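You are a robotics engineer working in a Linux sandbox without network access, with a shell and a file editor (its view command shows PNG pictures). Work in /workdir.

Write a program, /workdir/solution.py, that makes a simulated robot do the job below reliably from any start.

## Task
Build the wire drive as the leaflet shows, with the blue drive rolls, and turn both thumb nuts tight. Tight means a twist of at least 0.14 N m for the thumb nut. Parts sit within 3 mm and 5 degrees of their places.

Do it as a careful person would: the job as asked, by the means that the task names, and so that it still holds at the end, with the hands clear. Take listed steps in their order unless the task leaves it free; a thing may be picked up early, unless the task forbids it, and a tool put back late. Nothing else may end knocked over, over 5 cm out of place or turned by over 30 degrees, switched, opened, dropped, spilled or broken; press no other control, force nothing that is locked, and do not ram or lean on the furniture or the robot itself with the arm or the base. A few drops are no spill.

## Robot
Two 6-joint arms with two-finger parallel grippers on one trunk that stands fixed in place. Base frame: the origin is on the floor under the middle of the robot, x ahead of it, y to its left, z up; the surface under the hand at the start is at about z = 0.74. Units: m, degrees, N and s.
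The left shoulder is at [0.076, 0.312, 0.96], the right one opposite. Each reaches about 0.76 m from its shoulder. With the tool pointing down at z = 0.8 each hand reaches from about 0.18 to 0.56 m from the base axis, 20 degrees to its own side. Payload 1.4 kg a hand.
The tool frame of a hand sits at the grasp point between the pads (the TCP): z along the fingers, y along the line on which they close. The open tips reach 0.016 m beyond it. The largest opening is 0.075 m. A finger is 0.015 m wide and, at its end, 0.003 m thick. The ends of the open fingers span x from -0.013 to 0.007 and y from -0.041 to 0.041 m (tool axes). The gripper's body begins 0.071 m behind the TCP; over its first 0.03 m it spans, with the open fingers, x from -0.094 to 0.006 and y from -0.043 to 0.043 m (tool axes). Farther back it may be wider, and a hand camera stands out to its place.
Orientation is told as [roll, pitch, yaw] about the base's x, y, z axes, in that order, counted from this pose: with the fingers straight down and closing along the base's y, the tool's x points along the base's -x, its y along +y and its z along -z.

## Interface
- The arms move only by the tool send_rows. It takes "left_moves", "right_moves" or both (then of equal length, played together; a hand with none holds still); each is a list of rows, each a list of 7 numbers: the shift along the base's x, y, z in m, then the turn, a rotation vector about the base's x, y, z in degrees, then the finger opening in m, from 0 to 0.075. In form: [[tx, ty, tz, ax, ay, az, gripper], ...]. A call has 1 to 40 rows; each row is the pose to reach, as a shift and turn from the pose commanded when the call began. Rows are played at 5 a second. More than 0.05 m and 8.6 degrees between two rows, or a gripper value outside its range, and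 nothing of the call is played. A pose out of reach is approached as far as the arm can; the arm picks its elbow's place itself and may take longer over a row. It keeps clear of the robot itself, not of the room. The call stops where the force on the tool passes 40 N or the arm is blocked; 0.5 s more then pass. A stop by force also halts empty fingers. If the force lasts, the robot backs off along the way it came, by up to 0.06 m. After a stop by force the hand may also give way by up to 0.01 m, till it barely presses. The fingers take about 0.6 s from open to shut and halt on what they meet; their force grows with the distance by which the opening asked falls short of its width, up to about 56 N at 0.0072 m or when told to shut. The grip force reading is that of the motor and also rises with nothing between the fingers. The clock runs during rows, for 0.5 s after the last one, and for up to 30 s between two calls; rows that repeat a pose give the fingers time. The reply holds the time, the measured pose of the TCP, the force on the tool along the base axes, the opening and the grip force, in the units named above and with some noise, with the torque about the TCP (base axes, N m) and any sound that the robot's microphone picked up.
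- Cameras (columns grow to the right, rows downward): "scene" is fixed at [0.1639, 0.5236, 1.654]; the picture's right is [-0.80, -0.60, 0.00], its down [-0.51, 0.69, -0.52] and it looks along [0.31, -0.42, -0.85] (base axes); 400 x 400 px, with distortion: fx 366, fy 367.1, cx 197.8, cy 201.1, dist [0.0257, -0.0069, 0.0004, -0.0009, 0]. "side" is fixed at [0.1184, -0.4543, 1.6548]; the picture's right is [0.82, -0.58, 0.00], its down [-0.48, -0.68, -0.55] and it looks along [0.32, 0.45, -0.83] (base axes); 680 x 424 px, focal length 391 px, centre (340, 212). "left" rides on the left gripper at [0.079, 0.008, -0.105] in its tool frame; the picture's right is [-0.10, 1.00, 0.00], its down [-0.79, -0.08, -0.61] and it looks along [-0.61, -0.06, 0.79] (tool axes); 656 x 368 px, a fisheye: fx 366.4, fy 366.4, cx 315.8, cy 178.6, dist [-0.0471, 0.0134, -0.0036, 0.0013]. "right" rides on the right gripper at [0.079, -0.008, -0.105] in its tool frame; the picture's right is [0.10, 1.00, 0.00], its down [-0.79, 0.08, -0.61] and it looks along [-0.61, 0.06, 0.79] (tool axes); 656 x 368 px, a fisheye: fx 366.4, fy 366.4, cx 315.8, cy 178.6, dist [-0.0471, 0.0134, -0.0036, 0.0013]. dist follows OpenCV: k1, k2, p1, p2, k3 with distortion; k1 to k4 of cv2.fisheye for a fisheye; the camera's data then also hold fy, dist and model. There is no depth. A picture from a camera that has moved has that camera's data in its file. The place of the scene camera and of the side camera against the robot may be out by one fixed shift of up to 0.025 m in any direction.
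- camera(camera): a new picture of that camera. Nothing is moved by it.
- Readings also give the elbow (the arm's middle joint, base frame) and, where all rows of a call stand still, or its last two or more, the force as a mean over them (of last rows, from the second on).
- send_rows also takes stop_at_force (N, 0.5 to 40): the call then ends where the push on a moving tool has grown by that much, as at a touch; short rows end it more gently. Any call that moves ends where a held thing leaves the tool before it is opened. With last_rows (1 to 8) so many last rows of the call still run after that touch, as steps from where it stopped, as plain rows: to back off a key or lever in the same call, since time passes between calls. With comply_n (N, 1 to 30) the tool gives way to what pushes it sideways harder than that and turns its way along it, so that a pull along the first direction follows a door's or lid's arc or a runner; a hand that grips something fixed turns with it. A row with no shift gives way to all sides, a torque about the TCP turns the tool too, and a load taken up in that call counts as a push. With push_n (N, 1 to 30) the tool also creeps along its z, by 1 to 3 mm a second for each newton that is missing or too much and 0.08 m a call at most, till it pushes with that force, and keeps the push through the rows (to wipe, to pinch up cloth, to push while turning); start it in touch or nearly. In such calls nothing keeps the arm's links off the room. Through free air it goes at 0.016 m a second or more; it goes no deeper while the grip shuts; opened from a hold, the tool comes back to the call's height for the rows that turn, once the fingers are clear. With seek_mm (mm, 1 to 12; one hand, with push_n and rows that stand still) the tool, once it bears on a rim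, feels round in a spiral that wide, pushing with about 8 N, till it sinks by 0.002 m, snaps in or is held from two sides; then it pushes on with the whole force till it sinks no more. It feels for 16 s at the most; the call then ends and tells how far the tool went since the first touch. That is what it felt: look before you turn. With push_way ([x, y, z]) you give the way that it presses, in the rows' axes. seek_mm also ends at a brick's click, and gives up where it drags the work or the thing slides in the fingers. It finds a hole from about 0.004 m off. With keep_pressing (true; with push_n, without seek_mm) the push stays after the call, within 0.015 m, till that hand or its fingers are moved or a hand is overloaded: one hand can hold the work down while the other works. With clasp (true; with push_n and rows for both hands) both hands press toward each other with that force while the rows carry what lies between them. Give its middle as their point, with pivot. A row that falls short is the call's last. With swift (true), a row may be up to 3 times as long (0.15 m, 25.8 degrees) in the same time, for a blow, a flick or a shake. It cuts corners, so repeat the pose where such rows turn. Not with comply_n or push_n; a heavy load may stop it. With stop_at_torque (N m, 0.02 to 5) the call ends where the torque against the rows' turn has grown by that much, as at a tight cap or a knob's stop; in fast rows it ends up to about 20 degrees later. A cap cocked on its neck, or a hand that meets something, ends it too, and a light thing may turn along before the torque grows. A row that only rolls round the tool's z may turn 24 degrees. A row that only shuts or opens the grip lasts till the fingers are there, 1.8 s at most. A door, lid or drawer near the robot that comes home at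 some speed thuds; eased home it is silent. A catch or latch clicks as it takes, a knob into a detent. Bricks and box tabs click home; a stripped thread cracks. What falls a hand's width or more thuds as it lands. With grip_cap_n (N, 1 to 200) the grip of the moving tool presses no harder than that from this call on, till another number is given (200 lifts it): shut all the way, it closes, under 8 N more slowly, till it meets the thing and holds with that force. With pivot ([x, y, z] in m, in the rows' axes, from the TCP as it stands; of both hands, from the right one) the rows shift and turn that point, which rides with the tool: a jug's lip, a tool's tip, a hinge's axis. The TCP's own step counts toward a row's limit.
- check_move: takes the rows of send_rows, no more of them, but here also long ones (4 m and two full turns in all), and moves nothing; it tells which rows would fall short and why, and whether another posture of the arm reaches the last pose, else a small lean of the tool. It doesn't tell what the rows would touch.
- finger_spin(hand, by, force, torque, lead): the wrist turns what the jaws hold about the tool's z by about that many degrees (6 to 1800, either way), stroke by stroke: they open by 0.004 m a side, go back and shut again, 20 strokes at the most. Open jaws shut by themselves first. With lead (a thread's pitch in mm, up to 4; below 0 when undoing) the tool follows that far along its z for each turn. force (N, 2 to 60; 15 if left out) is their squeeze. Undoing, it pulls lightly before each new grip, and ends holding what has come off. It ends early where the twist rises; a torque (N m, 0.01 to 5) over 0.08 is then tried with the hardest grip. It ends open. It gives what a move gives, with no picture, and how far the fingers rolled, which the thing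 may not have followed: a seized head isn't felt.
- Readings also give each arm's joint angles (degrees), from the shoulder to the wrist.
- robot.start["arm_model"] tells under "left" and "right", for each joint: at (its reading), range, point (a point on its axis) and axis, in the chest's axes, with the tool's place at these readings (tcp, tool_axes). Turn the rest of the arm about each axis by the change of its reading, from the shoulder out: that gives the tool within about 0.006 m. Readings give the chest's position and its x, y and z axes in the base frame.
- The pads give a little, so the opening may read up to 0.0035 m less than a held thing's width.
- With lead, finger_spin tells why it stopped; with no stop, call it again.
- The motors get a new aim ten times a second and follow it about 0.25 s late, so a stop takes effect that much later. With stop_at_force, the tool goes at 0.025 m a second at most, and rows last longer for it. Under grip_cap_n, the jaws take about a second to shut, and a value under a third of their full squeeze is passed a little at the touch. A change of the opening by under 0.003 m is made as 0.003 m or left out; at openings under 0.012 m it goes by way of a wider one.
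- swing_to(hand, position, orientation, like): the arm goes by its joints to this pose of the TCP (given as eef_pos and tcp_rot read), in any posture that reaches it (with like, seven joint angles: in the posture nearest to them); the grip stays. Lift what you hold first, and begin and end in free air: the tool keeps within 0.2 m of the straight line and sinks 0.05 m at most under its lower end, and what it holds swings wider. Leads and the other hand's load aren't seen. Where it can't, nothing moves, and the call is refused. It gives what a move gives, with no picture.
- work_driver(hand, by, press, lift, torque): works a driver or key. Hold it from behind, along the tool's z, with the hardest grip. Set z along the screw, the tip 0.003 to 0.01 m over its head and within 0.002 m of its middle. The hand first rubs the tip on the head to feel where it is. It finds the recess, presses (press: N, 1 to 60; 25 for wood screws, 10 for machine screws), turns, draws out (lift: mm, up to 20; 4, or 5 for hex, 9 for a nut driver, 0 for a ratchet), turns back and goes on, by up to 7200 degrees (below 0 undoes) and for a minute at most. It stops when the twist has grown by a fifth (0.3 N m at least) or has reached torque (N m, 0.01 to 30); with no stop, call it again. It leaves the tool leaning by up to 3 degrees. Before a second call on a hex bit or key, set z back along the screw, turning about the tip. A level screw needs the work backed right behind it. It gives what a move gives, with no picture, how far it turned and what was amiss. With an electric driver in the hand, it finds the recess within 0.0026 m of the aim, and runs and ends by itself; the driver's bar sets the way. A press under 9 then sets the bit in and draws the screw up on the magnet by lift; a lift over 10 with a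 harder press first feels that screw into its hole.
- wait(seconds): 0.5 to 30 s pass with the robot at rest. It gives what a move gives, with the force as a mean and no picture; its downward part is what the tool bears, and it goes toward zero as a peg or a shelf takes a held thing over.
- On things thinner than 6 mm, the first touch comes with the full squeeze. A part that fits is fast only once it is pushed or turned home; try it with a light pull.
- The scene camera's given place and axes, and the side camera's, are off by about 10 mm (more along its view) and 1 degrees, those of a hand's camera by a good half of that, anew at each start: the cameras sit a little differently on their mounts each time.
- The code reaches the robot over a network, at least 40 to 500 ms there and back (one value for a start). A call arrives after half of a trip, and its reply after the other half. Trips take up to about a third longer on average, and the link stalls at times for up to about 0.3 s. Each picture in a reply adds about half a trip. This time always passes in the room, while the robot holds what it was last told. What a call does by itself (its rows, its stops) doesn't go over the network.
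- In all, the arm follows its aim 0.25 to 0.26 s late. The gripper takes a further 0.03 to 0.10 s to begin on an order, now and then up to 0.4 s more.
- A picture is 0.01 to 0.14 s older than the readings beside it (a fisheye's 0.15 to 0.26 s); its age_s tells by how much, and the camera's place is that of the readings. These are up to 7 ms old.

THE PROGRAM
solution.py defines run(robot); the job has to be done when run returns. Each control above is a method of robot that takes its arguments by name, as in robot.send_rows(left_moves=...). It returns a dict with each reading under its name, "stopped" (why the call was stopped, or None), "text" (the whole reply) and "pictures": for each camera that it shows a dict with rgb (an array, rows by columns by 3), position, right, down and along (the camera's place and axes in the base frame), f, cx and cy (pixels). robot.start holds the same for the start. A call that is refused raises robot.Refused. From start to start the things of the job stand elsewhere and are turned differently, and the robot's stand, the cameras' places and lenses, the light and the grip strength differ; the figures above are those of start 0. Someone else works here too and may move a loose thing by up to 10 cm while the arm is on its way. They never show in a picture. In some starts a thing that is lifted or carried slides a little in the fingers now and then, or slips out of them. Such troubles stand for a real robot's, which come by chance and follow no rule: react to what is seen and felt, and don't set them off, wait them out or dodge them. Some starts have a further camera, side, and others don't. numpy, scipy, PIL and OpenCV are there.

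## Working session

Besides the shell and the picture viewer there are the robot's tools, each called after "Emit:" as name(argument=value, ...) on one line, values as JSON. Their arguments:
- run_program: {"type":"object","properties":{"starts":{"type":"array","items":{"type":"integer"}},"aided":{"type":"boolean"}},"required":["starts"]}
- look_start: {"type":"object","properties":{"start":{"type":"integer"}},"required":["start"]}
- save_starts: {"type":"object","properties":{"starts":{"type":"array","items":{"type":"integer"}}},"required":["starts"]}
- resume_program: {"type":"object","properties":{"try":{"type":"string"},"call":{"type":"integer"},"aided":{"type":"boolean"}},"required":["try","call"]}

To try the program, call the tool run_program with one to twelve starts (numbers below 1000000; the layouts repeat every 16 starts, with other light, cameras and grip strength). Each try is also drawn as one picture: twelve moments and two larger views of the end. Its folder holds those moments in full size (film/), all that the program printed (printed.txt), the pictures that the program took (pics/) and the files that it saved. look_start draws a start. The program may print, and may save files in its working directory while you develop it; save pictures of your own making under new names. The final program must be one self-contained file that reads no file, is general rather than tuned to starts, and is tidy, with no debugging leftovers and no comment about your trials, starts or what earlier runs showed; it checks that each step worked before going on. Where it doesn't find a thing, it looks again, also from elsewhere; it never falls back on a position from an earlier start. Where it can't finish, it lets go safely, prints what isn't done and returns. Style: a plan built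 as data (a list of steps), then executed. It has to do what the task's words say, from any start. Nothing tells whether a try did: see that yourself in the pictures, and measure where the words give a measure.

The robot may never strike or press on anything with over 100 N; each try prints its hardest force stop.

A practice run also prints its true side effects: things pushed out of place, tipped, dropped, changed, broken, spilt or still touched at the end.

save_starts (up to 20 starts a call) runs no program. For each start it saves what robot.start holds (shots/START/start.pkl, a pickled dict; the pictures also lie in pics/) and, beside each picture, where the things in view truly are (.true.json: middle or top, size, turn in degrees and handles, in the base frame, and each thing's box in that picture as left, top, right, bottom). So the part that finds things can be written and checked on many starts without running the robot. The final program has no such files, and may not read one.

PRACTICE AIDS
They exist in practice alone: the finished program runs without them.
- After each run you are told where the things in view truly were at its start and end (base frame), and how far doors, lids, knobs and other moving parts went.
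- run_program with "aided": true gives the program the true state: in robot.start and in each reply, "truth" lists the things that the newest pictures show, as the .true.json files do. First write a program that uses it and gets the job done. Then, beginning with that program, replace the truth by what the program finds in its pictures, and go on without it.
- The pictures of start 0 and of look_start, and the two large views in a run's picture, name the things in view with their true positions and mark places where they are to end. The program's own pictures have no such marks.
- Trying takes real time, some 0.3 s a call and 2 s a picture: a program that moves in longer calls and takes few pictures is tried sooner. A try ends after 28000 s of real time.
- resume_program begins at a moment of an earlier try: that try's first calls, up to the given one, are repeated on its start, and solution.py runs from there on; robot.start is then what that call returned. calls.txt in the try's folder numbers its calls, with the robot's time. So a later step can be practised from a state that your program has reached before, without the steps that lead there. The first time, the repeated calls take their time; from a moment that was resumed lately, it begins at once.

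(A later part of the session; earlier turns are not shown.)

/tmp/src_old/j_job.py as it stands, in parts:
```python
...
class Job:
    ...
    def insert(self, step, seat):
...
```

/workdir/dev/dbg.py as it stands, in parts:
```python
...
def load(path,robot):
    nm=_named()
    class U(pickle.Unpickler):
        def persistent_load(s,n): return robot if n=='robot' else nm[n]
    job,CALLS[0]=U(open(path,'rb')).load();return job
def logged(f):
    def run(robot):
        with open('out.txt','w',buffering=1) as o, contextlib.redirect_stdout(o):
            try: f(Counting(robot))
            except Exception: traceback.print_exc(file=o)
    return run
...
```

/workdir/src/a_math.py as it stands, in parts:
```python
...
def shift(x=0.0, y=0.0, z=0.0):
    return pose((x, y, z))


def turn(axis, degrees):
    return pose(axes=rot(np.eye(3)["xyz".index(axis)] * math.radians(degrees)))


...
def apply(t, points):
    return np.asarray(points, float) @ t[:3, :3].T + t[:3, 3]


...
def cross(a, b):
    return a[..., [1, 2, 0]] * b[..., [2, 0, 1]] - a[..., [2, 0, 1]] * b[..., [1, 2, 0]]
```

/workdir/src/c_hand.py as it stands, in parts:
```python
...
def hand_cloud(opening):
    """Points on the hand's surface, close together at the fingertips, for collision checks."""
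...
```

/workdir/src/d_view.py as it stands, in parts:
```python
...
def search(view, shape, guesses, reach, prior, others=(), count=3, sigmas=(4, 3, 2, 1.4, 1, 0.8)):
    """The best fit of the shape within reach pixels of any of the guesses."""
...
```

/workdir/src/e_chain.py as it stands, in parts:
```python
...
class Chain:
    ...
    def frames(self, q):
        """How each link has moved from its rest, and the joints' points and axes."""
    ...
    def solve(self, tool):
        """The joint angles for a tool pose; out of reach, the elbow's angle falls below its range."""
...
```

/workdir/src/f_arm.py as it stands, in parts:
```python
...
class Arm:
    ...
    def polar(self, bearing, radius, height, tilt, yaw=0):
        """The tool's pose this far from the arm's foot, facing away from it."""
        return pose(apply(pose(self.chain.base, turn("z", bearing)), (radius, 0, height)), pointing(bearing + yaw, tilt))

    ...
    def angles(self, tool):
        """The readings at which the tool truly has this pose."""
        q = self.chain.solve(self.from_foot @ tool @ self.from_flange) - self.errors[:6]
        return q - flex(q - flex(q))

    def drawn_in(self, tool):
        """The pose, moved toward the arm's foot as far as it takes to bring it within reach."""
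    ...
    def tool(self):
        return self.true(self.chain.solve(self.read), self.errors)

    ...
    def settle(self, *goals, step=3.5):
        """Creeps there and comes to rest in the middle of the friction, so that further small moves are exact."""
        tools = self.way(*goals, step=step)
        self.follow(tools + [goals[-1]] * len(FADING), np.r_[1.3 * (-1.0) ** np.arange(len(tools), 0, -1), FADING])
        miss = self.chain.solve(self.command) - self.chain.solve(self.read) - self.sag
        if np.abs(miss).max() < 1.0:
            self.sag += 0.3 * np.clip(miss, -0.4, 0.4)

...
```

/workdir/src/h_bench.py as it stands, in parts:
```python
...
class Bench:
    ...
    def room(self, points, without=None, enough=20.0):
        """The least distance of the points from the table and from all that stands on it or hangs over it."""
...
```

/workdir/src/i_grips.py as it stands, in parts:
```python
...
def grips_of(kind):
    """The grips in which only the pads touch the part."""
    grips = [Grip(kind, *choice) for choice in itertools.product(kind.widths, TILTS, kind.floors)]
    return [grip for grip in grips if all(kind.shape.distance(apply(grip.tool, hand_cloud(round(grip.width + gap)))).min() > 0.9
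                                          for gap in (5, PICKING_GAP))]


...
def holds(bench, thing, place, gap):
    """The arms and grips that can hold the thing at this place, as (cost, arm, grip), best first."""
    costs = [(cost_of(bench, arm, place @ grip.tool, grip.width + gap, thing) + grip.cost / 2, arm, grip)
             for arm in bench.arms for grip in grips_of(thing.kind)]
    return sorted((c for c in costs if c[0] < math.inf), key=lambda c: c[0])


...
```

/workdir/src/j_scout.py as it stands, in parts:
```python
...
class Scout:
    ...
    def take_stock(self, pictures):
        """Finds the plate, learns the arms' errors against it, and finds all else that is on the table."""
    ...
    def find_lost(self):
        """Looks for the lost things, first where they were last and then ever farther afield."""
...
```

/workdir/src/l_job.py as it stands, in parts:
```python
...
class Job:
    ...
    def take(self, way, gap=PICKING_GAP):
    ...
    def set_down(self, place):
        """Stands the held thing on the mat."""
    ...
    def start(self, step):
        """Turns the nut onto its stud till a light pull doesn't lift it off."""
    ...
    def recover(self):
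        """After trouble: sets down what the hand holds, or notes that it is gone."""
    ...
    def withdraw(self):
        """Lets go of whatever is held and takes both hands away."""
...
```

```bash
cd /workdir; for s in 54 55 49 57 61; do echo == $s; awk '/DONE 10/{f=1} f' runs/030_start$s/out.txt | head -14 | cut -c1-150; done; grep -h "felt from" runs/029*/out.txt | tail -40 | cut -c1-60 | column -c 200
```

```text
== 54
[339 814s] DONE 10 fit inlet guide real 1214 cpu 70
[339 814s] WAY left pressure arm [653. 380.] left 1.56 tilt 32 closing 90 30.0 
[341 819s] confirm left pressure arm 0.75 0.54 [-2.  0.]
[341 819s] spot left pressure arm 30 0.57 [ 0.71 -4.7  -0.01 -0.72 -0.14 -0.4 ]
[343 824s] spot left pressure arm 0 0.52 [ 1.57  0.85  0.52 -0.03 -0.2  -0.17]
[343 824s] at grasp [-0.03  2.13 -2.01]
[345 828s] spot left pressure arm 0 0.53 [ 0.32  0.1   0.09  0.08 -0.28  0.04]
[345 828s] at grasp [-1.44  1.1  -0.03]
[346 830s] closed 23.20 23.70
[348 835s] sight 0.51 [ 0.7   0.27  0.48  0.3  -0.66  0.07] slid 0.51 plate [1.63 0.97 1.31]
[350 838s] sight 0.51 [-0.03 -0.05  0.01 -0.04  0.    0.  ] slid 0.52 plate [1.52 0.93 0.85]
[351 843s] felt from [-13.68   3.14  21.66]
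[352 848s] felt to 0 28.90 [-12.71   4.42  16.42]
[353 852s] lower [-9.87 -5.29 10.24 -0.57  1.59 -0.14]
== 55
[462 1182s] DONE 10 fit inlet guide real 1602 cpu 78
[462 1182s] WAY left pressure arm [651. 393.] left 1.62 tilt 32 closing 90 30.0 
[464 1188s] confirm left pressure arm 0.77 0.59 [ 2. -4.]
[464 1188s] spot left pressure arm 30 0.56 [ 3.51  0.06  0.68  0.06 -0.57 -0.64]
[466 1194s] spot left pressure arm 0 0.53 [ 2.16  0.79  0.08 -0.13 -0.21  0.12]
[466 1194s] at grasp [-0.53  4.44 -3.78]
[468 1198s] spot left pressure arm 0 0.53 [-0.95  0.11  0.31 -0.01 -0.08  0.25]
[468 1198s] at grasp [ 0.69 -0.33 -1.49]
[469 1200s] closed 23.10 23.70
[471 1205s] sight 0.53 [ 0.52 -0.09  0.02 -0.17 -0.41  0.13] slid 0.53 plate [0.85 0.85 0.88]
[473 1209s] sight 0.53 [-0.04 -0.06 -0.02 -0.06  0.05  0.  ] slid 0.53 plate [1.2  0.67 0.59]
[474 1214s] felt from [-13.85   3.61  20.73]
[475 1219s] felt to 0 28.90 [-13.54   3.89  16.93]
[476 1223s] lower [-9.79 -5.96 10.58 -0.68  2.07 -0.37]
== 49
[384 1014s] DONE 10 fit inlet guide real 1457 cpu 72
[384 1014s] WAY left pressure arm [565. 373.] left 0.61 tilt 24 closing 90 30.0 
[386 1021s] confirm left pressure arm 0.82 0.63 [2. 2.]
[386 1021s] spot left pressure arm 30 0.61 [-2.08  0.67  0.3   0.21  0.23  0.39]
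[388 1026s] spot left pressure arm 0 0.61 [ 1.3  -0.4   0.43  0.03  0.06 -0.09]
[388 1026s] at grasp [-1.06  1.42 -0.02]
[389 1028s] closed 23.40 23.70
[391 1034s] sight 0.61 [0.23 0.13 0.07 0.17 0.03 0.2 ] slid 0.61 plate [ 0.48  1.17 -0.41]
[393 1038s] sight 0.61 [ 0.    0.02 -0.    0.03  0.03  0.  ] slid 0.61 plate [ 0.34  1.04 -0.53]
[394 1043s] felt from [-7.15 -0.86 30.84]
[395 1048s] felt to 0 28.90 [ 0.35  0.7  17.54]
[396 1053s] lower [ 0.1   1.17 -0.08  0.45 -0.17 -0.12]
[397 1055s] lower [ 0.13  1.33  0.03  0.39 -0.1  -0.37]
[398 1055s] sight 0.57 [ 0.01 -0.32  0.11 -0.41 -0.11 -0.19] slid 0.57 plate [ 0.28  1.28 -0.39]
== 57
[356 879s] DONE 10 fit inlet guide real 1290 cpu 68
[356 879s] WAY left pressure arm [597. 394.] left 0.76 tilt 24 closing 90 30.0 
[358 885s] confirm left pressure arm 0.78 0.65 [4. 0.]
[358 885s] confirm right pressure arm 0.99 0.63 [ 4. -2.]
[358 885s] spot left pressure arm 30 0.56 [ 0.96  0.96  2.03  0.42 -0.2  -0.51]
[360 890s] spot left pressure arm 0 0.55 [ 2.38  0.65  0.02 -0.06  0.   -0.06]
[360 890s] at grasp [-2.53  1.97 -3.56]
[362 894s] spot left pressure arm 0 0.54 [-1.04 -0.43  0.38 -0.15 -0.17 -0.04]
[362 894s] at grasp [-0.69 -1.31  0.08]
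[363 895s] closed 23.50 23.70
[365 902s] sight 0.57 [ 0.37 -0.    0.02 -0.05 -0.21 -0.37] slid 0.57 plate [ 0.03  0.92 -0.04]
[367 905s] sight 0.58 [ 0.01  0.05 -0.04 -0.   -0.   -0.01] slid 0.58 plate [ 0.24  1.16 -0.31]
[368 909s] felt from [-6.73 -0.9  30.59]
[369 914s] felt to 0 28.90 [ 0.14  0.52 16.38]
== 61
[485 1179s] DONE 10 fit inlet guide real 1718 cpu 102
[485 1179s] WAY left pressure arm [620. 364.] left 0.84 tilt 24 closing 90 30.0 
[487 1185s] confirm left pressure arm 0.96 0.71 [0. 6.]
[487 1185s] spot left pressure arm 30 0.54 [-6.72  2.84  0.24  0.4   0.93  1.34]
[489 1191s] spot left pressure arm 0 0.55 [ 1.73 -0.94  0.65  0.13 -0.   -0.64]
[489 1191s] at grasp [-1.72  0.17  0.39]
[490 1192s] closed 23.50 23.70
[492 1198s] sight 0.60 [ 0.12 -0.14 -0.11  0.17  0.16 -0.29] slid 0.60 plate [-0.66  0.6  -0.07]
[494 1200s] sight 0.59 [ 0.03  0.06 -0.03  0.02 -0.03 -0.04] slid 0.59 plate [-1.37  1.07  0.1 ]
[495 1204s] felt from [-5.56  0.2  29.94]
[496 1209s] felt to 0 28.90 [ 0.59  0.27 17.84]
[497 1213s] lower [ 0.02  0.72 -0.32  0.26 -0.11 -0.13]
[498 1215s] lower [ 0.12  0.66 -0.45  0.08 -0.13  0.1 ]
[499 1215s] sight 0.54 [ 0.06  0.08  0.08  0.05 -0.17 -0.05] slid 0.55 plate [-0.91  1.03 -0.2 ]bash: column: command not found
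```

```bash
cd /workdir; cat > dev/snap.py <<'E'
import cv2,glob,sys,numpy as np
run,lo,hi=sys.argv[1],int(sys.argv[2]),int(sys.argv[3]);sc=float(sys.argv[4]) if len(sys.argv)>4 else 0.6
fs=[f for f in sorted(glob.glob(f'/workdir/runs/{run}/s*.jpg')) if lo<=int(f.split('/')[-1][1:].split('_')[0])<=hi]
ims=[]
for f in fs:
    i=cv2.resize(cv2.imread(f),None,fx=sc,fy=sc,interpolation=cv2.INTER_AREA);cv2.putText(i,f.split('/')[-1],(4,16),0,0.55,(255,255,255),2);ims.append(i)
c=max(1,int(1950//ims[0].shape[1]))
while len(ims)%c: ims.append(np.zeros_like(ims[0]))
cv2.imwrite('/workdir/v/a.png',np.vstack([np.hstack(ims[i:i+c]) for i in range(0,len(ims),c)]));print(len(fs))
E
python3 dev/snap.py 030_start54 348 357 0.7; python3 - <<'E'
import sys;sys.path.insert(0,'/workdir/dev')
from dbg import *
J=load('/workdir/runs/030_start54/ck_10.pkl',None);B=J.bench;a=B.arms[0];print(a.sag,a.errors)
st=PLAN[11]
for g in grips_of(LEFT_ARM):
    if g.closing==90 and g.floor==30: 
        T=B.plate@st.seat@turn('z',st.swing)@g.tool;print(g.tilt,a.angles(shift(z=35)@T).round(1),a.angles(T).round(1),B.room(apply(T,hand_cloud(31))))
E
```

```text
4
[-0.09 -0.12 -0.01 -0.19 -0.1  -0.28] [-0.02 -0.74  0.93  0.94 -0.82  0.14 -2.47  0.01 -3.92 -0.31  0.17  0.   -3.45  2.4  -5.44  0.05 -0.74]
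-24 [ 20.3 123.  -75.1 154.5  84.1  13.9] [ 20.3 125.1 -73.1 150.4  84.1  13.9] 5.770244186318196
-16 [ 20.8 116.2 -65.4 143.5  85.9  15.1] [ 20.8 118.1 -62.7 139.   85.9  15.1] 5.707445304990414
-8 [ 21.4 108.8 -53.8 131.5  88.   16.1] [ 21.4 110.4 -50.4 126.5  88.   16.2] 5.747315352591267
0 [ 22.  100.3 -39.6 118.   90.3  17. ] [ 22.1 101.4 -34.9 112.1  90.3  17. ] 5.827703118832938
8 [ 22.8  89.4 -20.1 101.7  92.7  17.6] [ 22.8  88.9 -11.7  93.8  92.7  17.7] 5.977575956323363
16 [23.6 60.8 36.5 66.2 95.3 18. ] [23.7 60.1 45.6 57.6 95.3 18. ] 6.325182479602951
24 [24.6 48.5 60.6 46.8 98.1 18.1] [24.6 50.  65.9 39.9 98.1 18.1] 6.320305825461829
32 [ 25.6  40.8  76.5  31.  101.   17.7] [ 25.6  43.2  80.6  24.5 101.   17.8] 6.349912894149908
40 [ 26.6  35.3  89.3  16.1 104.   17. ] [ 26.6  38.4  92.7   9.5 104.   17. ] 6.089283381713591
46 [ 27.4  32.3  97.6   4.9 106.3  16.1] [ 27.4  36.  100.5  -1.7 106.3  16.1] 5.879624178534205
52 [ 28.2  30.4 105.   -6.4 108.5  15. ] [ 28.2  34.7 107.4 -13.2 108.5  15. ] 5.7515331653648305
```

View /workdir/v/a.png

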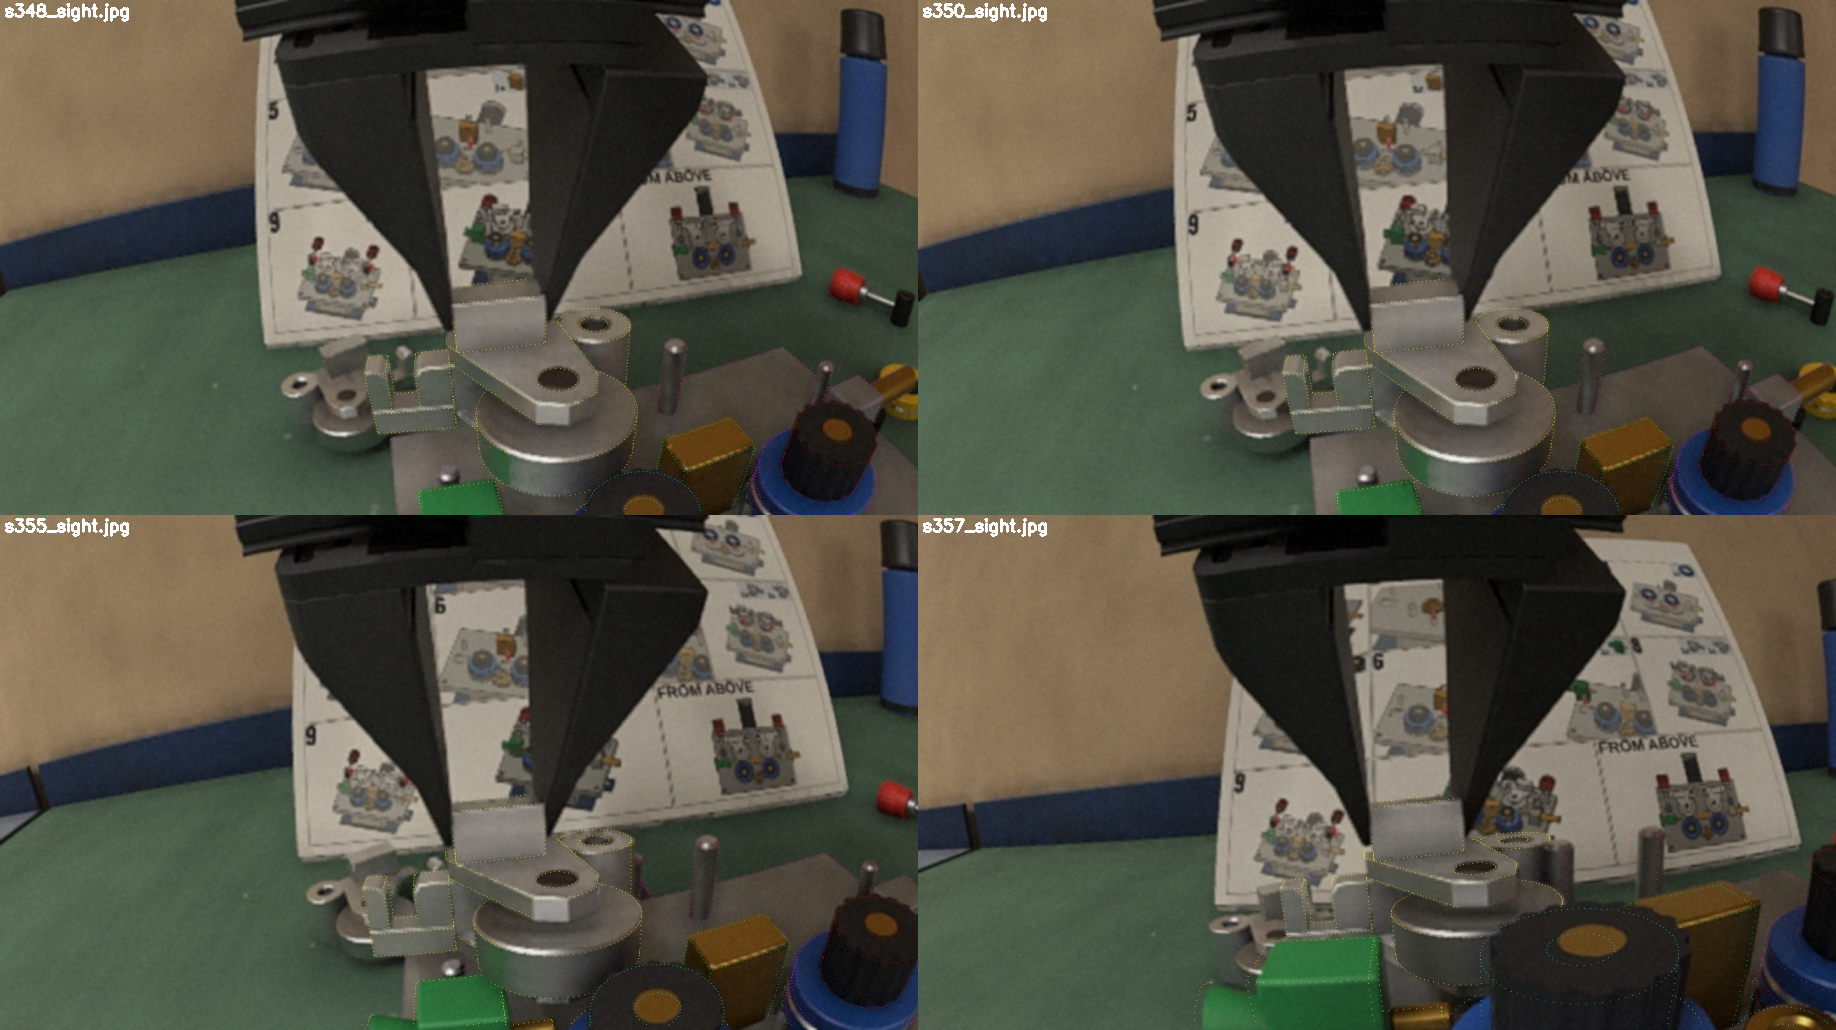

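```bash
cd /workdir; awk '/DONE 9/{f=1} /DONE 10/{f=0} f' runs/030_start55/out.txt | cut -c1-170 | grep -v "spot\|confirm"; echo; awk '/DONE 9/{f=1} /DONE 10/{f=0} f' runs/030_start61/out.txt | cut -c1-170 | grep -v "spot\|confirm"
```

```text
[357 896s] DONE 9 fit middle guide real 1207 cpu 58
[357 896s] WAY inlet guide [418. 272.] left 3.85 tilt 16 closing 0 20.0 
[361 907s] at grasp [-1.76  0.68 -1.33]
[362 908s] closed 15.00 15.50
[364 914s] sight 0.47 [-0.03 -0.48  0.16 -0.27 -0.17  0.04] slid 0.48 plate [ 2.64 -0.93 -0.55]
[366 917s] sight 0.46 [-0.14  0.04  0.05  0.05  0.01 -0.01] slid 0.50 plate [ 2.65 -1.03 -0.48]
[367 921s] felt from [-3.08 -0.16  9.27]
[368 926s] felt to 0 6.50 [ 4.1  -0.05  6.23]
[370 928s] sight 0.48 [ 0.05  0.15  0.17  0.18 -0.08 -0.01] slid 0.49 plate [ 2.11 -0.41 -0.49]
[371 932s] felt from [-1.43 -0.87 10.67]
[372 937s] felt to 0 6.50 [ 3.64 -0.89  6.73]
[374 940s] sight 0.46 [ 0.    0.08  0.03  0.06  0.11 -0.03] slid 0.48 plate [ 1.08  0.34 -0.23]
[375 944s] felt from [-4.06  0.68 11.51]
[376 949s] felt to 1 6.50 [4.49 1.03 6.21]
[378 951s] sight 0.46 [ 0.05 -0.06 -0.17 -0.1  -0.07  0.03] slid 0.48 plate [ 2.35 -0.43 -0.47]
[379 955s] felt from [-2.25 -1.47 11.08]
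[380 960s] felt to -1 6.50 [ 3.26 -0.24  6.47]
[382 963s] sight 0.49 [-0.09  0.07  0.22  0.11  0.04 -0.06] slid 0.51 plate [ 1.18 -0.19 -0.59]
[383 966s] felt from [-2.53  0.59 10.95]
[384 972s] felt to 0 6.50 [ 3.83 -0.2   6.83]
[386 974s] sight 0.47 [ 0.15 -0.02 -0.21 -0.09 -0.04  0.03] slid 0.49 plate [ 1.21  0.08 -0.19]
[387 978s] felt from [-2.05  1.19 14.24]
[388 983s] felt to 2 6.50 [2.63 1.63 5.93]
[390 986s] sight 0.49 [-0.03  0.2   0.11  0.33 -0.11  0.01] slid 0.50 plate [ 1.74  0.05 -0.49]
[391 989s] felt from [-1.98 -1.5  12.14]
[392 994s] felt to -2 6.50 [ 2.81 -2.    6.62]
fit inlet guide: the inlet guide did not go in
[394 1002s] sight 0.51 [-0.08 -0.14 -0.14 -0.34  0.23  0.05] slid 0.53 plate [-2.1   1.98 -1.51]
[396 1009s] lower [ 1.89 -1.25 -0.7   0.07  0.01  0.08]
[399 1014s] WAY inlet guide [422. 183.] left 3.22 tilt 16 closing 0 20.0 
[403 1022s] at grasp [-0.05 -0.53 -0.06]
[404 1023s] closed 15.00 15.50
[406 1030s] sight 0.42 [ 0.58  0.15  0.41  0.2  -0.09 -0.05] slid 0.52 SLID [ 0.51  0.08  3.06  0.15 -4.21 -0.05] plate [ 2.79 -1.7  -0.74]
[408 1033s] sight 0.48 [ 0.2   0.1  -0.03  0.2  -0.3  -0.04] slid 0.45 plate [ 2.57 -0.63 -0.79]
[409 1037s] felt from [-0.12  0.57 15.11]
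[410 1042s] felt to 0 6.50 [0.48 1.01 3.93]
[412 1044s] sight 0.43 [ 0.09  0.03 -0.02  0.06 -0.07  0.02] slid 0.47 plate [ 2.01 -0.26 -0.65]
[413 1049s] felt from [-0.61  0.67  9.4 ]
[414 1054s] felt to 0 6.50 [0.49 0.15 3.97]
[416 1056s] sight 0.45 [ 0.02 -0.1  -0.06 -0.01  0.06  0.02] slid 0.46 plate [ 2.19 -0.43 -0.79]
[417 1060s] felt from [-3.4   0.51 11.14]
[418 1066s] felt to 1 6.50 [0.38 0.66 3.86]
[420 1068s] sight 0.45 [-0.04 -0.    0.08 -0.07 -0.04  0.  ] slid 0.49 plate [ 1.65 -0.16 -0.62]
[421 1072s] felt from [-3.05 -1.44 12.01]
[422 1077s] felt to -1 6.50 [ 4.14 -1.53  9.86]
[424 1080s] sight 0.47 [ 0.1  -0.05 -0.54  0.08  0.47 -0.01] slid 0.48 plate [ 0.85  0.18 -0.65]
[425 1084s] felt from [-0.75 -0.95 12.99]
[426 1089s] felt to 0 6.50 [0.73 0.21 3.5 ]
[428 1091s] sight 0.47 [ 0.07  0.01  0.42 -0.04 -0.55  0.01] slid 0.48 plate [ 1.37  0.11 -0.58]
[429 1096s] felt from [-2.27  2.22 10.14]
[430 1101s] felt to 2 6.50 [0.63 1.76 3.31]
[432 1103s] sight 0.46 [-0.17 -0.01  0.1  -0.01  0.1  -0.01] slid 0.46 plate [ 2.16 -0.13 -0.35]
[433 1107s] felt from [-3.7  -2.28 11.9 ]
[434 1113s] felt to -2 6.50 [ 4.32 -2.36  9.55]
fit inlet guide: the inlet guide did not go in
[436 1120s] sight 0.52 [-0.07 -0.08  0.   -0.37  0.06  0.02] slid 0.53 plate [-1.45  1.56 -1.16]
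[438 1128s] lower [ 3.58 -1.41  2.52 -0.17 -0.61  0.22]
[441 1133s] WAY inlet guide [424. 182.] left 3.23 tilt 16 closing 0 20.0 
[445 1142s] at grasp [-3.29 -0.72 -1.65]
[447 1146s] at grasp [-0.35  0.07  0.91]
[448 1148s] closed 15.00 15.50
[450 1155s] sight 0.45 [-0.07 -0.14  0.46 -0.06 -0.53 -0.04] slid 0.50 SLID [ 0.65 -0.11  1.5  -0.04 -3.66 -0.01] plate [ 2.36 -1.15 -0.39]
[452 1158s] sight 0.47 [-0.12  0.01 -0.22  0.01  0.48 -0.01] slid 0.50 plate [ 2.4  -0.58 -0.47]
[453 1162s] felt from [ 0.16 -0.08 13.38]
[454 1167s] felt to 0 6.50 [0.61 0.34 2.5 ]
[455 1170s] lower [-0.64  0.9   1.98  0.34 -0.08  0.23]
[456 1170s] sight 0.47 [ 0.39  0.02 -0.28  0.03 -0.16  0.02] slid 0.51 plate [ 1.6  -0.29 -1.  ]
[456 1170s] pushed [ 0.56  0.89  2.1   0.25 -0.35  0.03]
[457 1175s] lower [ 0.22  1.01  1.97  0.43 -0.46  0.36]
[458 1175s] sight 0.47 [-0.   -0.03  0.01 -0.03 -0.02 -0.  ] slid 0.51 plate [ 1.2  -0.06 -1.02]
[458 1175s] pushed [ 0.61  0.84  1.98  0.44 -0.49  0.28]
[462 1182s] INSPECT inlet guide 0.61 [-0.22  0.22  0.82  0.57 -0.63  0.64]

[422 1027s] DONE 9 fit middle guide real 1507 cpu 89
[422 1027s] WAY inlet guide [478. 300.] left 3.78 tilt 16 closing 0 20.0 
[426 1036s] at grasp [-0.47  1.27 -1.71]
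[428 1039s] at grasp [-0.28 -0.36  0.78]
[429 1040s] closed 15.10 15.50
[431 1046s] sight 0.50 [-0.23 -0.09  0.46  0.08 -0.05 -0.13] slid 0.55 SLID [ 0.41 -0.05  3.02 -0.19 -5.27 -0.1 ] plate [ 2.34 -0.64 -0.73]
[433 1048s] sight 0.51 [-0.2  -0.06 -0.08 -0.19  0.33 -0.09] slid 0.52 plate [ 2.37 -0.43 -0.55]
[434 1052s] felt from [-2.58  0.15  9.67]
[435 1057s] felt to 0 6.50 [0.1  0.71 3.34]
[437 1059s] sight 0.46 [ 0.33  0.04 -0.06  0.01 -0.32  0.02] slid 0.49 plate [ 1.48  0.06 -0.03]
[438 1063s] felt from [-1.13  0.18  9.3 ]
[439 1068s] felt to 0 6.50 [0.32 0.02 2.68]
[441 1070s] sight 0.46 [-0.04 -0.08 -0.56 -0.01  0.62 -0.02] slid 0.48 plate [ 1.22  0.24 -0.45]
[442 1074s] felt from [-3.74  2.1  11.01]
[443 1079s] felt to 1 6.50 [-0.29 -0.55  2.34]
[444 1081s] lower [ 0.54  0.03  2.24  0.29 -0.32  0.12]
[445 1081s] sight 0.52 [ 0.14  0.39  0.51  0.45 -0.68  0.08] slid 0.53 plate [ 1.38  0.05 -1.21]
[445 1081s] pushed [ 0.52  0.65  3.48  0.54 -1.03  0.16]
[446 1086s] lower [ 0.36  0.67  3.29  0.47 -0.22  0.03]
[447 1086s] sight 0.53 [ 0.1  -0.02 -0.05  0.09 -0.04 -0.  ] slid 0.54 plate [ 1.29 -0.06 -1.39]
[447 1086s] pushed [ 0.55  0.67  3.47  0.66 -0.21  0.11]
[448 1091s] lower [ 0.85  0.48  3.37  0.46 -0.2   0.17]
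[449 1091s] sight 0.52 [-0.07  0.02  0.08 -0.04  0.02 -0.02] slid 0.53 plate [ 1.6  -0.29 -1.47]
[449 1091s] pushed [ 0.47  0.73  3.56  0.43 -0.15  0.16]
[450 1096s] lower [ 0.37  0.92  3.55  0.62 -0.16  0.2 ]
fit inlet guide: the inlet guide did not go down
[452 1104s] sight 0.55 [-0.68 -0.09  0.41 -0.61  0.22 -0.02] slid 0.55 plate [-1.78  0.58 -1.09]
[454 1111s] lower [ 3.3  -0.86  2.06 -0.04 -0.41  0.27]
[457 1116s] WAY inlet guide [425. 187.] left 3.18 tilt 16 closing 0 20.0 
[461 1124s] at grasp [ 2.1  -0.09 -0.1 ]
[463 1128s] at grasp [-1.15 -1.2  -0.61]
[464 1129s] closed 15.10 15.50
[466 1135s] sight 0.45 [-0.08  0.31  0.61  0.3  -0.66 -0.22] slid 0.55 SLID [ 0.62  0.31  1.41  0.24 -3.49 -0.17] plate [ 2.49 -1.18 -0.63]
[468 1138s] sight 0.50 [ 0.03  0.02 -0.24  0.22  0.17 -0.17] slid 0.50 plate [ 2.52 -0.51 -0.52]
[469 1141s] felt from [-2.49  0.43 10.67]
[470 1146s] felt to 0 6.50 [2.95 0.83 7.6 ]
[472 1148s] sight 0.47 [ 0.12 -0.12 -0.16 -0.15  0.02  0.03] slid 0.48 plate [ 1.94 -0.43 -0.15]
[473 1152s] felt from [-2.79 -0.13 12.35]
[474 1157s] felt to 0 6.50 [0.72 0.89 1.72]
[475 1160s] lower [-0.22  1.07  1.62  0.3  -0.26  0.12]
[476 1160s] sight 0.53 [ 0.18  0.26  0.1   0.26 -0.26  0.15] slid 0.53 plate [ 1.47  0.21 -0.77]
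[476 1160s] pushed [ 0.44  0.76  2.36  0.53 -0.49  0.21]
[477 1164s] lower [ 0.25  1.08  2.06  0.54 -0.19  0.11]
[478 1164s] sight 0.54 [-0.06 -0.07  0.25 -0.12 -0.23 -0.01] slid 0.56 plate [ 1.26  0.52 -1.03]
[478 1164s] pushed [ 0.4   0.71  2.54  0.38 -0.44  0.08]
[479 1169s] lower [ 0.4   0.77  2.54  0.29 -0.44  0.16]
[480 1169s] sight 0.55 [ 0.01  0.01  0.08  0.04 -0.09  0.01] slid 0.56 plate [ 1.26  0.62 -1.  ]
[480 1169s] pushed [ 0.41  0.79  2.62  0.36 -0.5   0.06]
[481 1174s] lower [ 0.19  0.81  2.72  0.37 -0.3   0.26]
[485 1179s] INSPECT inlet guide 0.61 [-0.01  0.1   1.02 -0.15 -0.55 -1.74]
```

```bash
cd /workdir; python3 dev/snap.py 030_start55 355 385 0.49
```

```text
9
```

View /workdir/v/a.png

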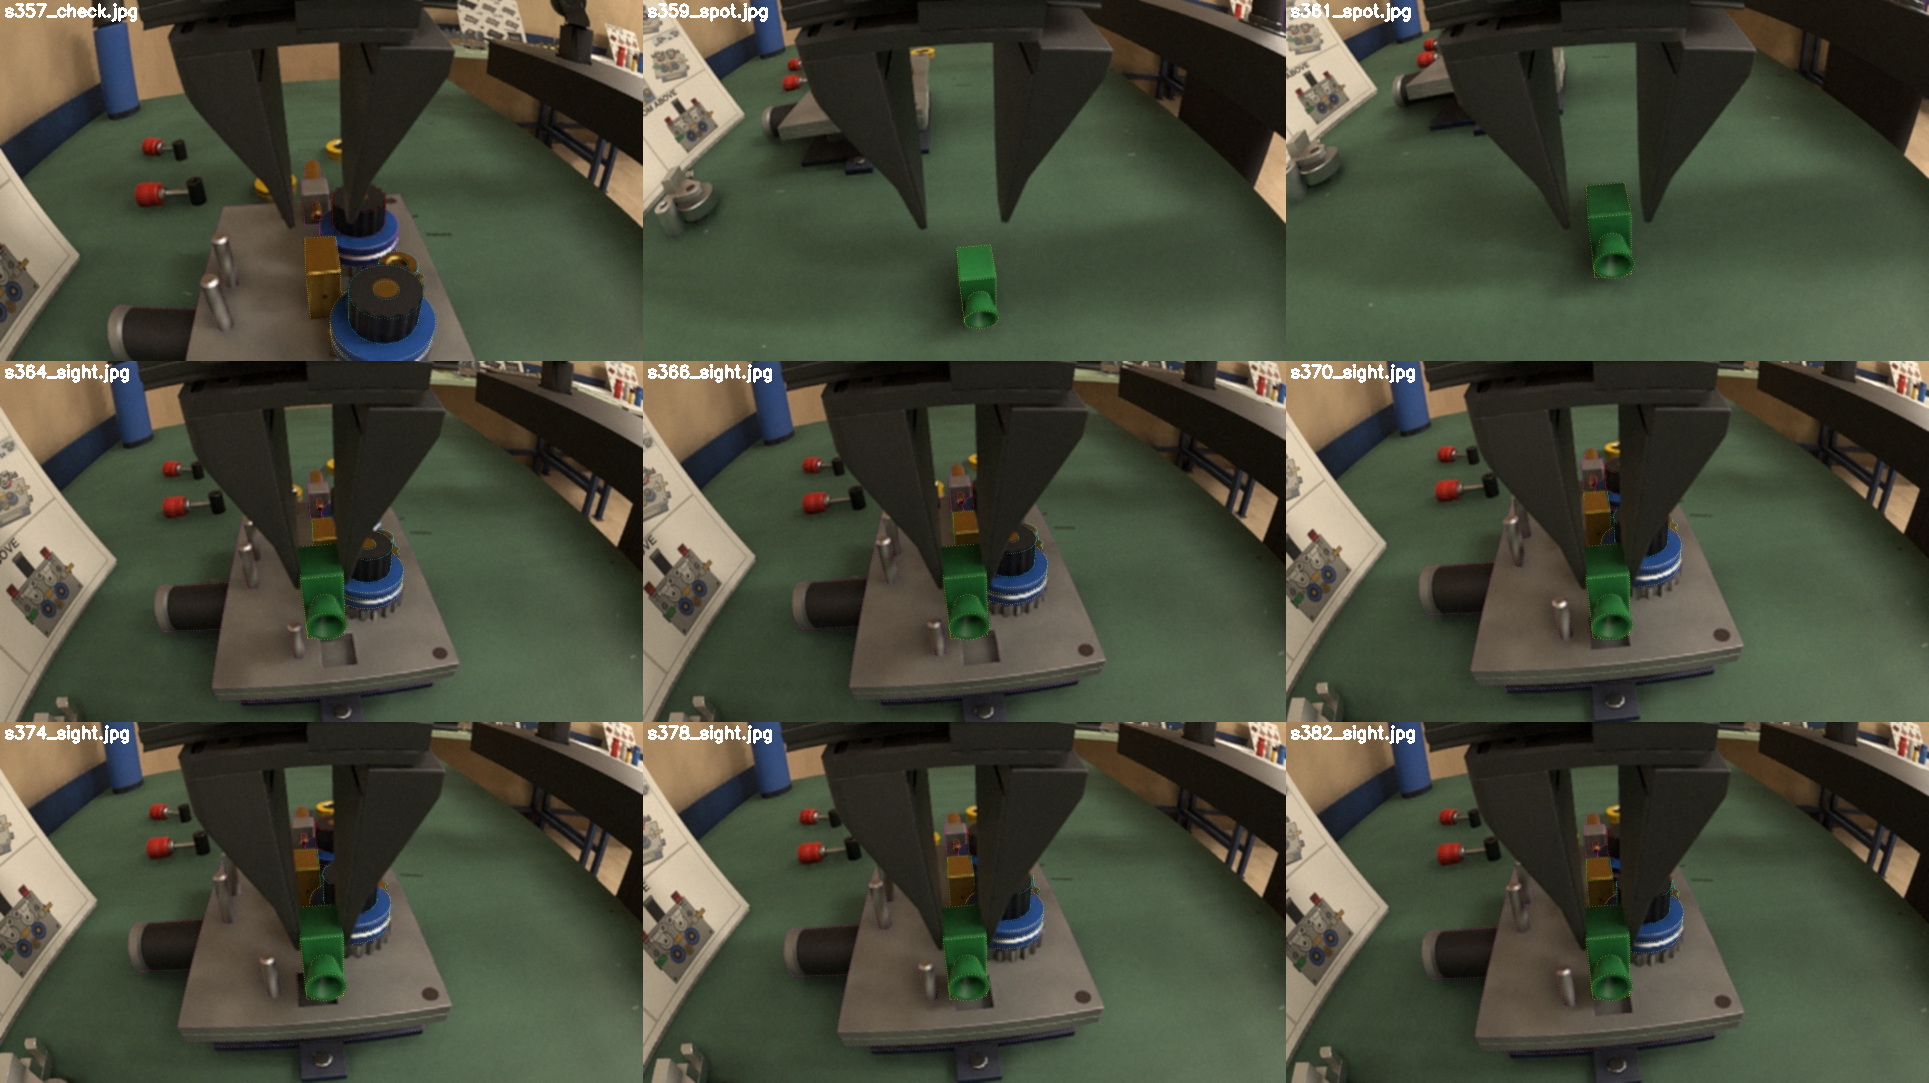

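```bash
cd /workdir; cat > dev/st.py <<'E'
import re,glob,sys,collections,numpy as np
np.set_printoptions(precision=1,suppress=True,linewidth=200)
def vec(s): return np.array([float(x) for x in re.findall(r'-?\d+\.?\d*',s)])
D=collections.defaultdict(list);G=collections.defaultdict(list);F=collections.defaultdict(list)
for f in sorted(sum((glob.glob(f'/workdir/runs/{p}*/out.txt') for p in sys.argv[1:]),[])):
    s=f.split('start')[1].split('/')[0];cur=None
    for l in open(f):
        m=re.search(r'WAY (.*?) \[.*\] (left|right) .* tilt (-?\d+)',l)
        if m: lab=m[1];cur=[];D[lab].append((s,m[2][0],m[3],cur));first=True
        if 'at grasp' in l and first: G[lab].append(vec(l.split('grasp')[1]));first=False
        if 'felt from' in l: fr=vec(l.split('from')[1])
        if 'felt to' in l:
            v=vec(l.split('to')[1]);cur.append('%s(%.0f,%.0f>%.0f,%.0f)'%('+' if v[4]<v[1]-(2.4 if v[1]<7 else 4) else 'n' if v[1]==7.8 else '-',fr[0],fr[1],v[2],v[3]));F[lab].append(np.r_[fr[0]+2,fr[1]-v[0],fr[2]-v[1]-6])
        if 'pulled' in l: cur[-1]=('+' if vec(l.split('pulled')[1])[0]<10.8 else '-')+cur[-1][1:]
for k,v in D.items():
    print(k,'grasp',np.mean(G[k],0),np.std(G[k],0),'from',np.mean(F[k],0),np.std(F[k],0));print('    ',' | '.join('%s%s%s %s'%(s,a,t,''.join(c).replace('-0','0')) for s,a,t,c in v if c))
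E
python3 dev/st.py 029 030
```

```text
small gear grasp [-1.  -0.8 -1.4] [0.9 0.8 0.8] from [-1.   0.4 -1.1] [1.  0.5 1.9]
     48l16 +(-2,0>1,0) | 50l16 +(-3,0>1,1) | 52l16 +(-3,2>1,1) | 49l16 +(-1,1>1,-1) | 51l16 +(-3,0>1,1) | 53l16 +(-4,0>1,0) | 54l16 +(-5,0>1,1) | 55l16 +(-2,0>1,-1) | 57l16 +(-2,0>1,1) | 61l16 +(-4,0>1,-1) | 72r8 +(-2,1>0,0)
left large gear grasp [-0.7 -0.1 -1. ] [0.7 1.  0.5] from [-2.   0.  -2.4] [0.6 0.7 1.1]
     48l16 +(-3,1>0,0) | 50l16 +(-3,-1>1,1) | 52r16 +(-4,0>-1,0) | 49l16 +(-4,0>0,0) | 51l16 +(-4,0>0,1) | 53l16 +(-5,-1>1,0) | 54l16 +(-5,1>0,1) | 55l16 +(-4,1>0,1) | 57l16 +(-5,0>0,1) | 61l16 +(-4,0>-1,1) | 72r8 +(-4,0>-1,0)
right large gear grasp [-1.1  0.7 -1.2] [0.8 1.  0.8] from [-2.   0.1 -3.1] [1.3 0.5 1.6]
     48l16 +(-5,0>0,1) | 50l16 +(-4,0>-1,1) | 52l24 +(-5,0>0,0) | 49l32 +(-5,0>-3,1) | 51l16 +(-4,0>-1,1) | 53l16 +(-1,1>0,0) | 54l16 +(-4,0>0,1) | 55l16 +(-3,1>0,1) | 57l16 +(-4,-1>0,1) | 61l16 +(-5,0>-1,0) | 72r24 +(-5,0>-3,-1)
left blue roll grasp [-0.8 -0.2 -0.8] [1.  1.4 0.9] from [-1.9 -0.3 -2.8] [1.4 0.7 2.1]
     48l16 +(-4,-2>1,0) | 50r24 +(-5,0>0,-1) | 52r16 -(-1,0>1,0)+(-4,0>0,0) | 49r24 +(-5,1>0,-1) | 51r24 +(-6,-1>0,-1) | 53r24 +(-6,0>1,0) | 54l16 +(-4,0>0,-1) | 55l16 +(-4,0>1,0) | 57r24 -(-4,0>2,1)+(-4,-1>1,0) | 61l16 +(-2,0>1,0) | 72r8 +(-2,0>1,0)
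right blue roll grasp [-1.3  0.6 -1.2] [1.1 1.  1.1] from [-0.7 -0.3 -1.8] [1.8 0.7 2.3]
     48r24 -(-4,1>2,0)+(-5,-1>0,0) | 50r24 -(-4,-1>2,0)+(-4,0>1,1) | 52r16 -(-3,0>2,1)+(-4,1>2,0) | 49r40 -(-3,0>4,0)+(-4,0>-1,0) | 51r16 -(-4,0>1,0)-(-6,-1>1,0)+(-4,1>0,0) | 53r16 +(-2,1>1,-1) | 54r16 +(-4,-1>1,0) | 55r16 +(-4,-1>0,0) | 57r16 +(-4,-1>1,0) | 61r24 -(0,-1>2,1)-(-1,-2>3,0)-(0,0>3,1)-(0,-1>3,0)-(0,0>2,0)-(0,1>2,2)-(-1,-2>2,-1) | 61l16 +(-3,0>1,0) | 72r-8 +(-1,0>0,0)
left thumb nut grasp [-1.4 -0.1 -0.4] [1.5 1.3 0.8] from [-7.8 -0.6 -3.2] [13.8  0.7  3.3]
     48l24 -(-2,0>6,0)+(-1,0>-1,1) | 50r24 +(-1,-1>-1,-1) | 52r16 +(-2,0>0,-1) | 49r24 +(-2,-1>-1,-1) | 51r24 +(-2,-2>-1,-1) | 53r24 +(0,-1>-1,-1) | 54r24 +(-2,-1>-1,-1) | 55r24 +(-2,-1>-1,-2) | 57r24 +(-2,-2>-1,-1) | 61r24 -(-3,-1>-3,0)-(-10,0>-9,1)-(-23,1>-13,1)-(-23,-1>-14,-1)-(-26,-1>-14,0)-(-45,1>-39,2)-(-39,-2>-36,-3) | 61l16 +(-1,-1>0,0) | 72r0 +(-2,0>1,0)
right thumb nut grasp [-2.4  0.9 -1.6] [2.3 2.  1.3] from [ 0.3 -0.2 -1.8] [1.9 1.4 1.8]
     48r24 +(0,-2>0,-2) | 50r24 +(-1,0>-1,0) | 52r24 -(-3,-1>1,0)+(-2,0>0,0) | 49r16 +(-1,-1>-1,-1) | 51r16 +(-3,0>-1,-1) | 53r32 -(-4,3>2,4)+(-4,3>-1,1) | 54r16 +(-3,-1>0,-1) | 55r16 +(-2,-2>-1,-1) | 57r40 +(-4,0>1,0) | 61r32 +(3,-1>3,0) | 72r-8 +(-1,-1>2,0)
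middle guide grasp [-0.5  1.  -0.9] [1.4 1.4 1.2] from [-0.6 -0.2 -1.9] [0.8 0.7 1.6]
     48l24 -(-5,-2>4,-2)+(-4,-1>1,-1) | 50l24 +(-2,-1>1,-1) | 52r24 +(-3,0>1,0) | 49l24 +(-3,0>1,0) | 51l24 +(-2,1>1,0) | 53l24 +(-3,0>1,-1) | 54l24 +(-2,0>1,0) | 55l24 +(-1,0>1,-1) | 57l24 -(-2,0>3,0)+(-3,0>1,0) | 61l24 +(-3,1>1,0) | 72r24 -(-3,0>1,0)+(-2,0>1,0)+(-3,0>1,3)-(-2,-1>0,0)+(-3,0>0,0)+(-2,2>1,2)+(-2,-2>0,0)
inlet guide grasp [-0.9  0.6 -1.7] [1.7 1.8 3.7] from [-0.2  0.1 -0.9] [1.1 0.6 1.6]
     48l0 +(-3,1>1,1)+(-1,1>1,0) | 50l0 +(-2,0>1,2) | 52l16 +(-3,-1>2,0) | 49l16 -(-2,-1>1,1)+(-3,0>0,0)+(-3,2>1,0)+(-1,-1>0,0)-(-1,0>1,0)+(-4,2>0,1)-(-2,-1>0,-1) | 49l16 +(-2,1>0,1) | 51l16 +(-3,1>0,1) | 53l24 +(-1,0>0,0) | 54l16 -(-2,1>5,-1)+(-3,0>0,0) | 55l16 -(-3,0>4,0)-(-1,-1>4,-1)-(-4,1>4,1)-(-2,-1>3,0)-(-3,1>4,0)-(-2,1>3,2)-(-2,-2>3,-2) | 55l16 +(0,1>0,1)+(-1,1>0,0)+(-3,1>0,1)-(-3,-1>4,-2)+(-1,-1>1,0)+(-2,2>1,2)-(-4,-2>4,-2) | 55l16 +(0,0>1,0) | 57l0 -(-1,0>3,-1)+(-2,0>1,0) | 61l16 +(-3,0>0,1)+(-1,0>0,0)+(-4,2>0,-1) | 61l16 -(-2,0>3,1)+(-3,0>1,1)
left pressure arm grasp [-0.7  1.7 -1.3] [1.7 1.3 1.5] from [-6.1  0.7 -7.2] [3.8 2.1 4.5]
     48l24 -(-7,-2>2,-2)+(-6,-1>1,0) | 50l24 +(-4,0>0,-1) | 52l32 +(-4,1>0,1) | 49l24 +(-7,-1>0,1) | 51l40 +(-13,4>-13,5) | 54l32 +(-14,3>-13,4) | 55l32 +(-14,4>-14,4) | 57l24 +(-7,-1>0,1) | 61l24 +(-6,0>1,0)
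right pressure arm grasp [-0.9  0.7 -0.8] [1.8 0.8 1.8] from [-3.9 -0.  -5. ] [1.4 1.  0.9]
     48l32 +(-5,-2>0,1) | 50l32 +(-5,1>1,1) | 52l46 +(-4,1>-1,-2) | 49l32 +(-7,0>0,-1) | 57l32 +(-8,1>0,1) | 61l32 +(-7,0>0,-1)
left tensioner grasp [-1.7  0.  -1.8] [1.8 1.4 1.7] from [-1.6 -0.4 -2.7] [0.6 0.5 1.2]
     48l24 +(-4,-1>-1,-1) | 50l24 +(-3,0>-1,-1) | 52r24 +(-4,0>0,0) | 49l24 +(-4,0>-1,0) | 57l24 +(-3,-1>0,-1) | 61l24 +(-4,0>-1,-1)
right tensioner grasp [-1.5  0.7 -1.3] [1.7 0.6 0.8] from [-2.2 -0.4 -3.8] [1.2 0.4 1.2]
     48r32 +(-4,-1>-1,0) | 52r46 +(-4,0>-3,-1) | 49r24 +(-2,-1>-1,0) | 57r24 +(-6,0>-2,1)
```

```bash
cd /workdir; grep -l "seek_mm" dev/*.py; cat > dev/x4.py <<'E'
from dbg import *
def run(robot):
    J=Job(robot);B=J.bench;J.scout.take_stock(robot.start['pictures']);out=[]
    def measure(a,T,name):
        for k in range(2):
            s=a.sag.copy();a.settle(shift(z=6*(1-2*k))@T,T);a.sag=s
            q=a.chain.solve(a.read);m=a.chain.solve(a.command)-q
            c=apply(a.tool@J.load.held,J.load.kind.shape.centre) if J.load else a.tool[:3,3]
            _,p,ax=a.chain.frames(q);jz=cross(ax,c-p)[:,2]
            out.append((name,a.side,q,m,jz));print(name,a.side,q.round(),m,jz.round())
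    for kind in (LEFT_ARM,LARGE_GEAR,BLUE_ROLL,TENSIONER,SMALL_GEAR,MIDDLE_GUIDE,NUT):
        try:
            J.recover();J.scout.find_lost()
            th=[t for t in B.loose if t.kind is kind][0];c,a,g=holds(B,th,th.place,14)[0]
            J.take(Way(c,a,g,th,th.place));P=th.place
            Ts=[a.drawn_in(shift(z=60)@a.tool)]+([a.polar(20*a.outward,r,900,t) for r,t in ((340,0),(450,16),(560,32))] if kind is LEFT_ARM else [])
            for T in Ts: a.go(T);measure(a,T,kind.name)
            J.set_down(P)
            for T in Ts: a.go(T);measure(a,T,'-')
        except Trouble as t: print(t)
    pickle.dump(out,open('w.pkl','wb'));J.withdraw()
E
cat > solution.py <<'E'
import sys; sys.path.insert(0,'/workdir/dev')
import dbg,x4
run=dbg.logged(x4.run)
E
```

```text
(no output)
```

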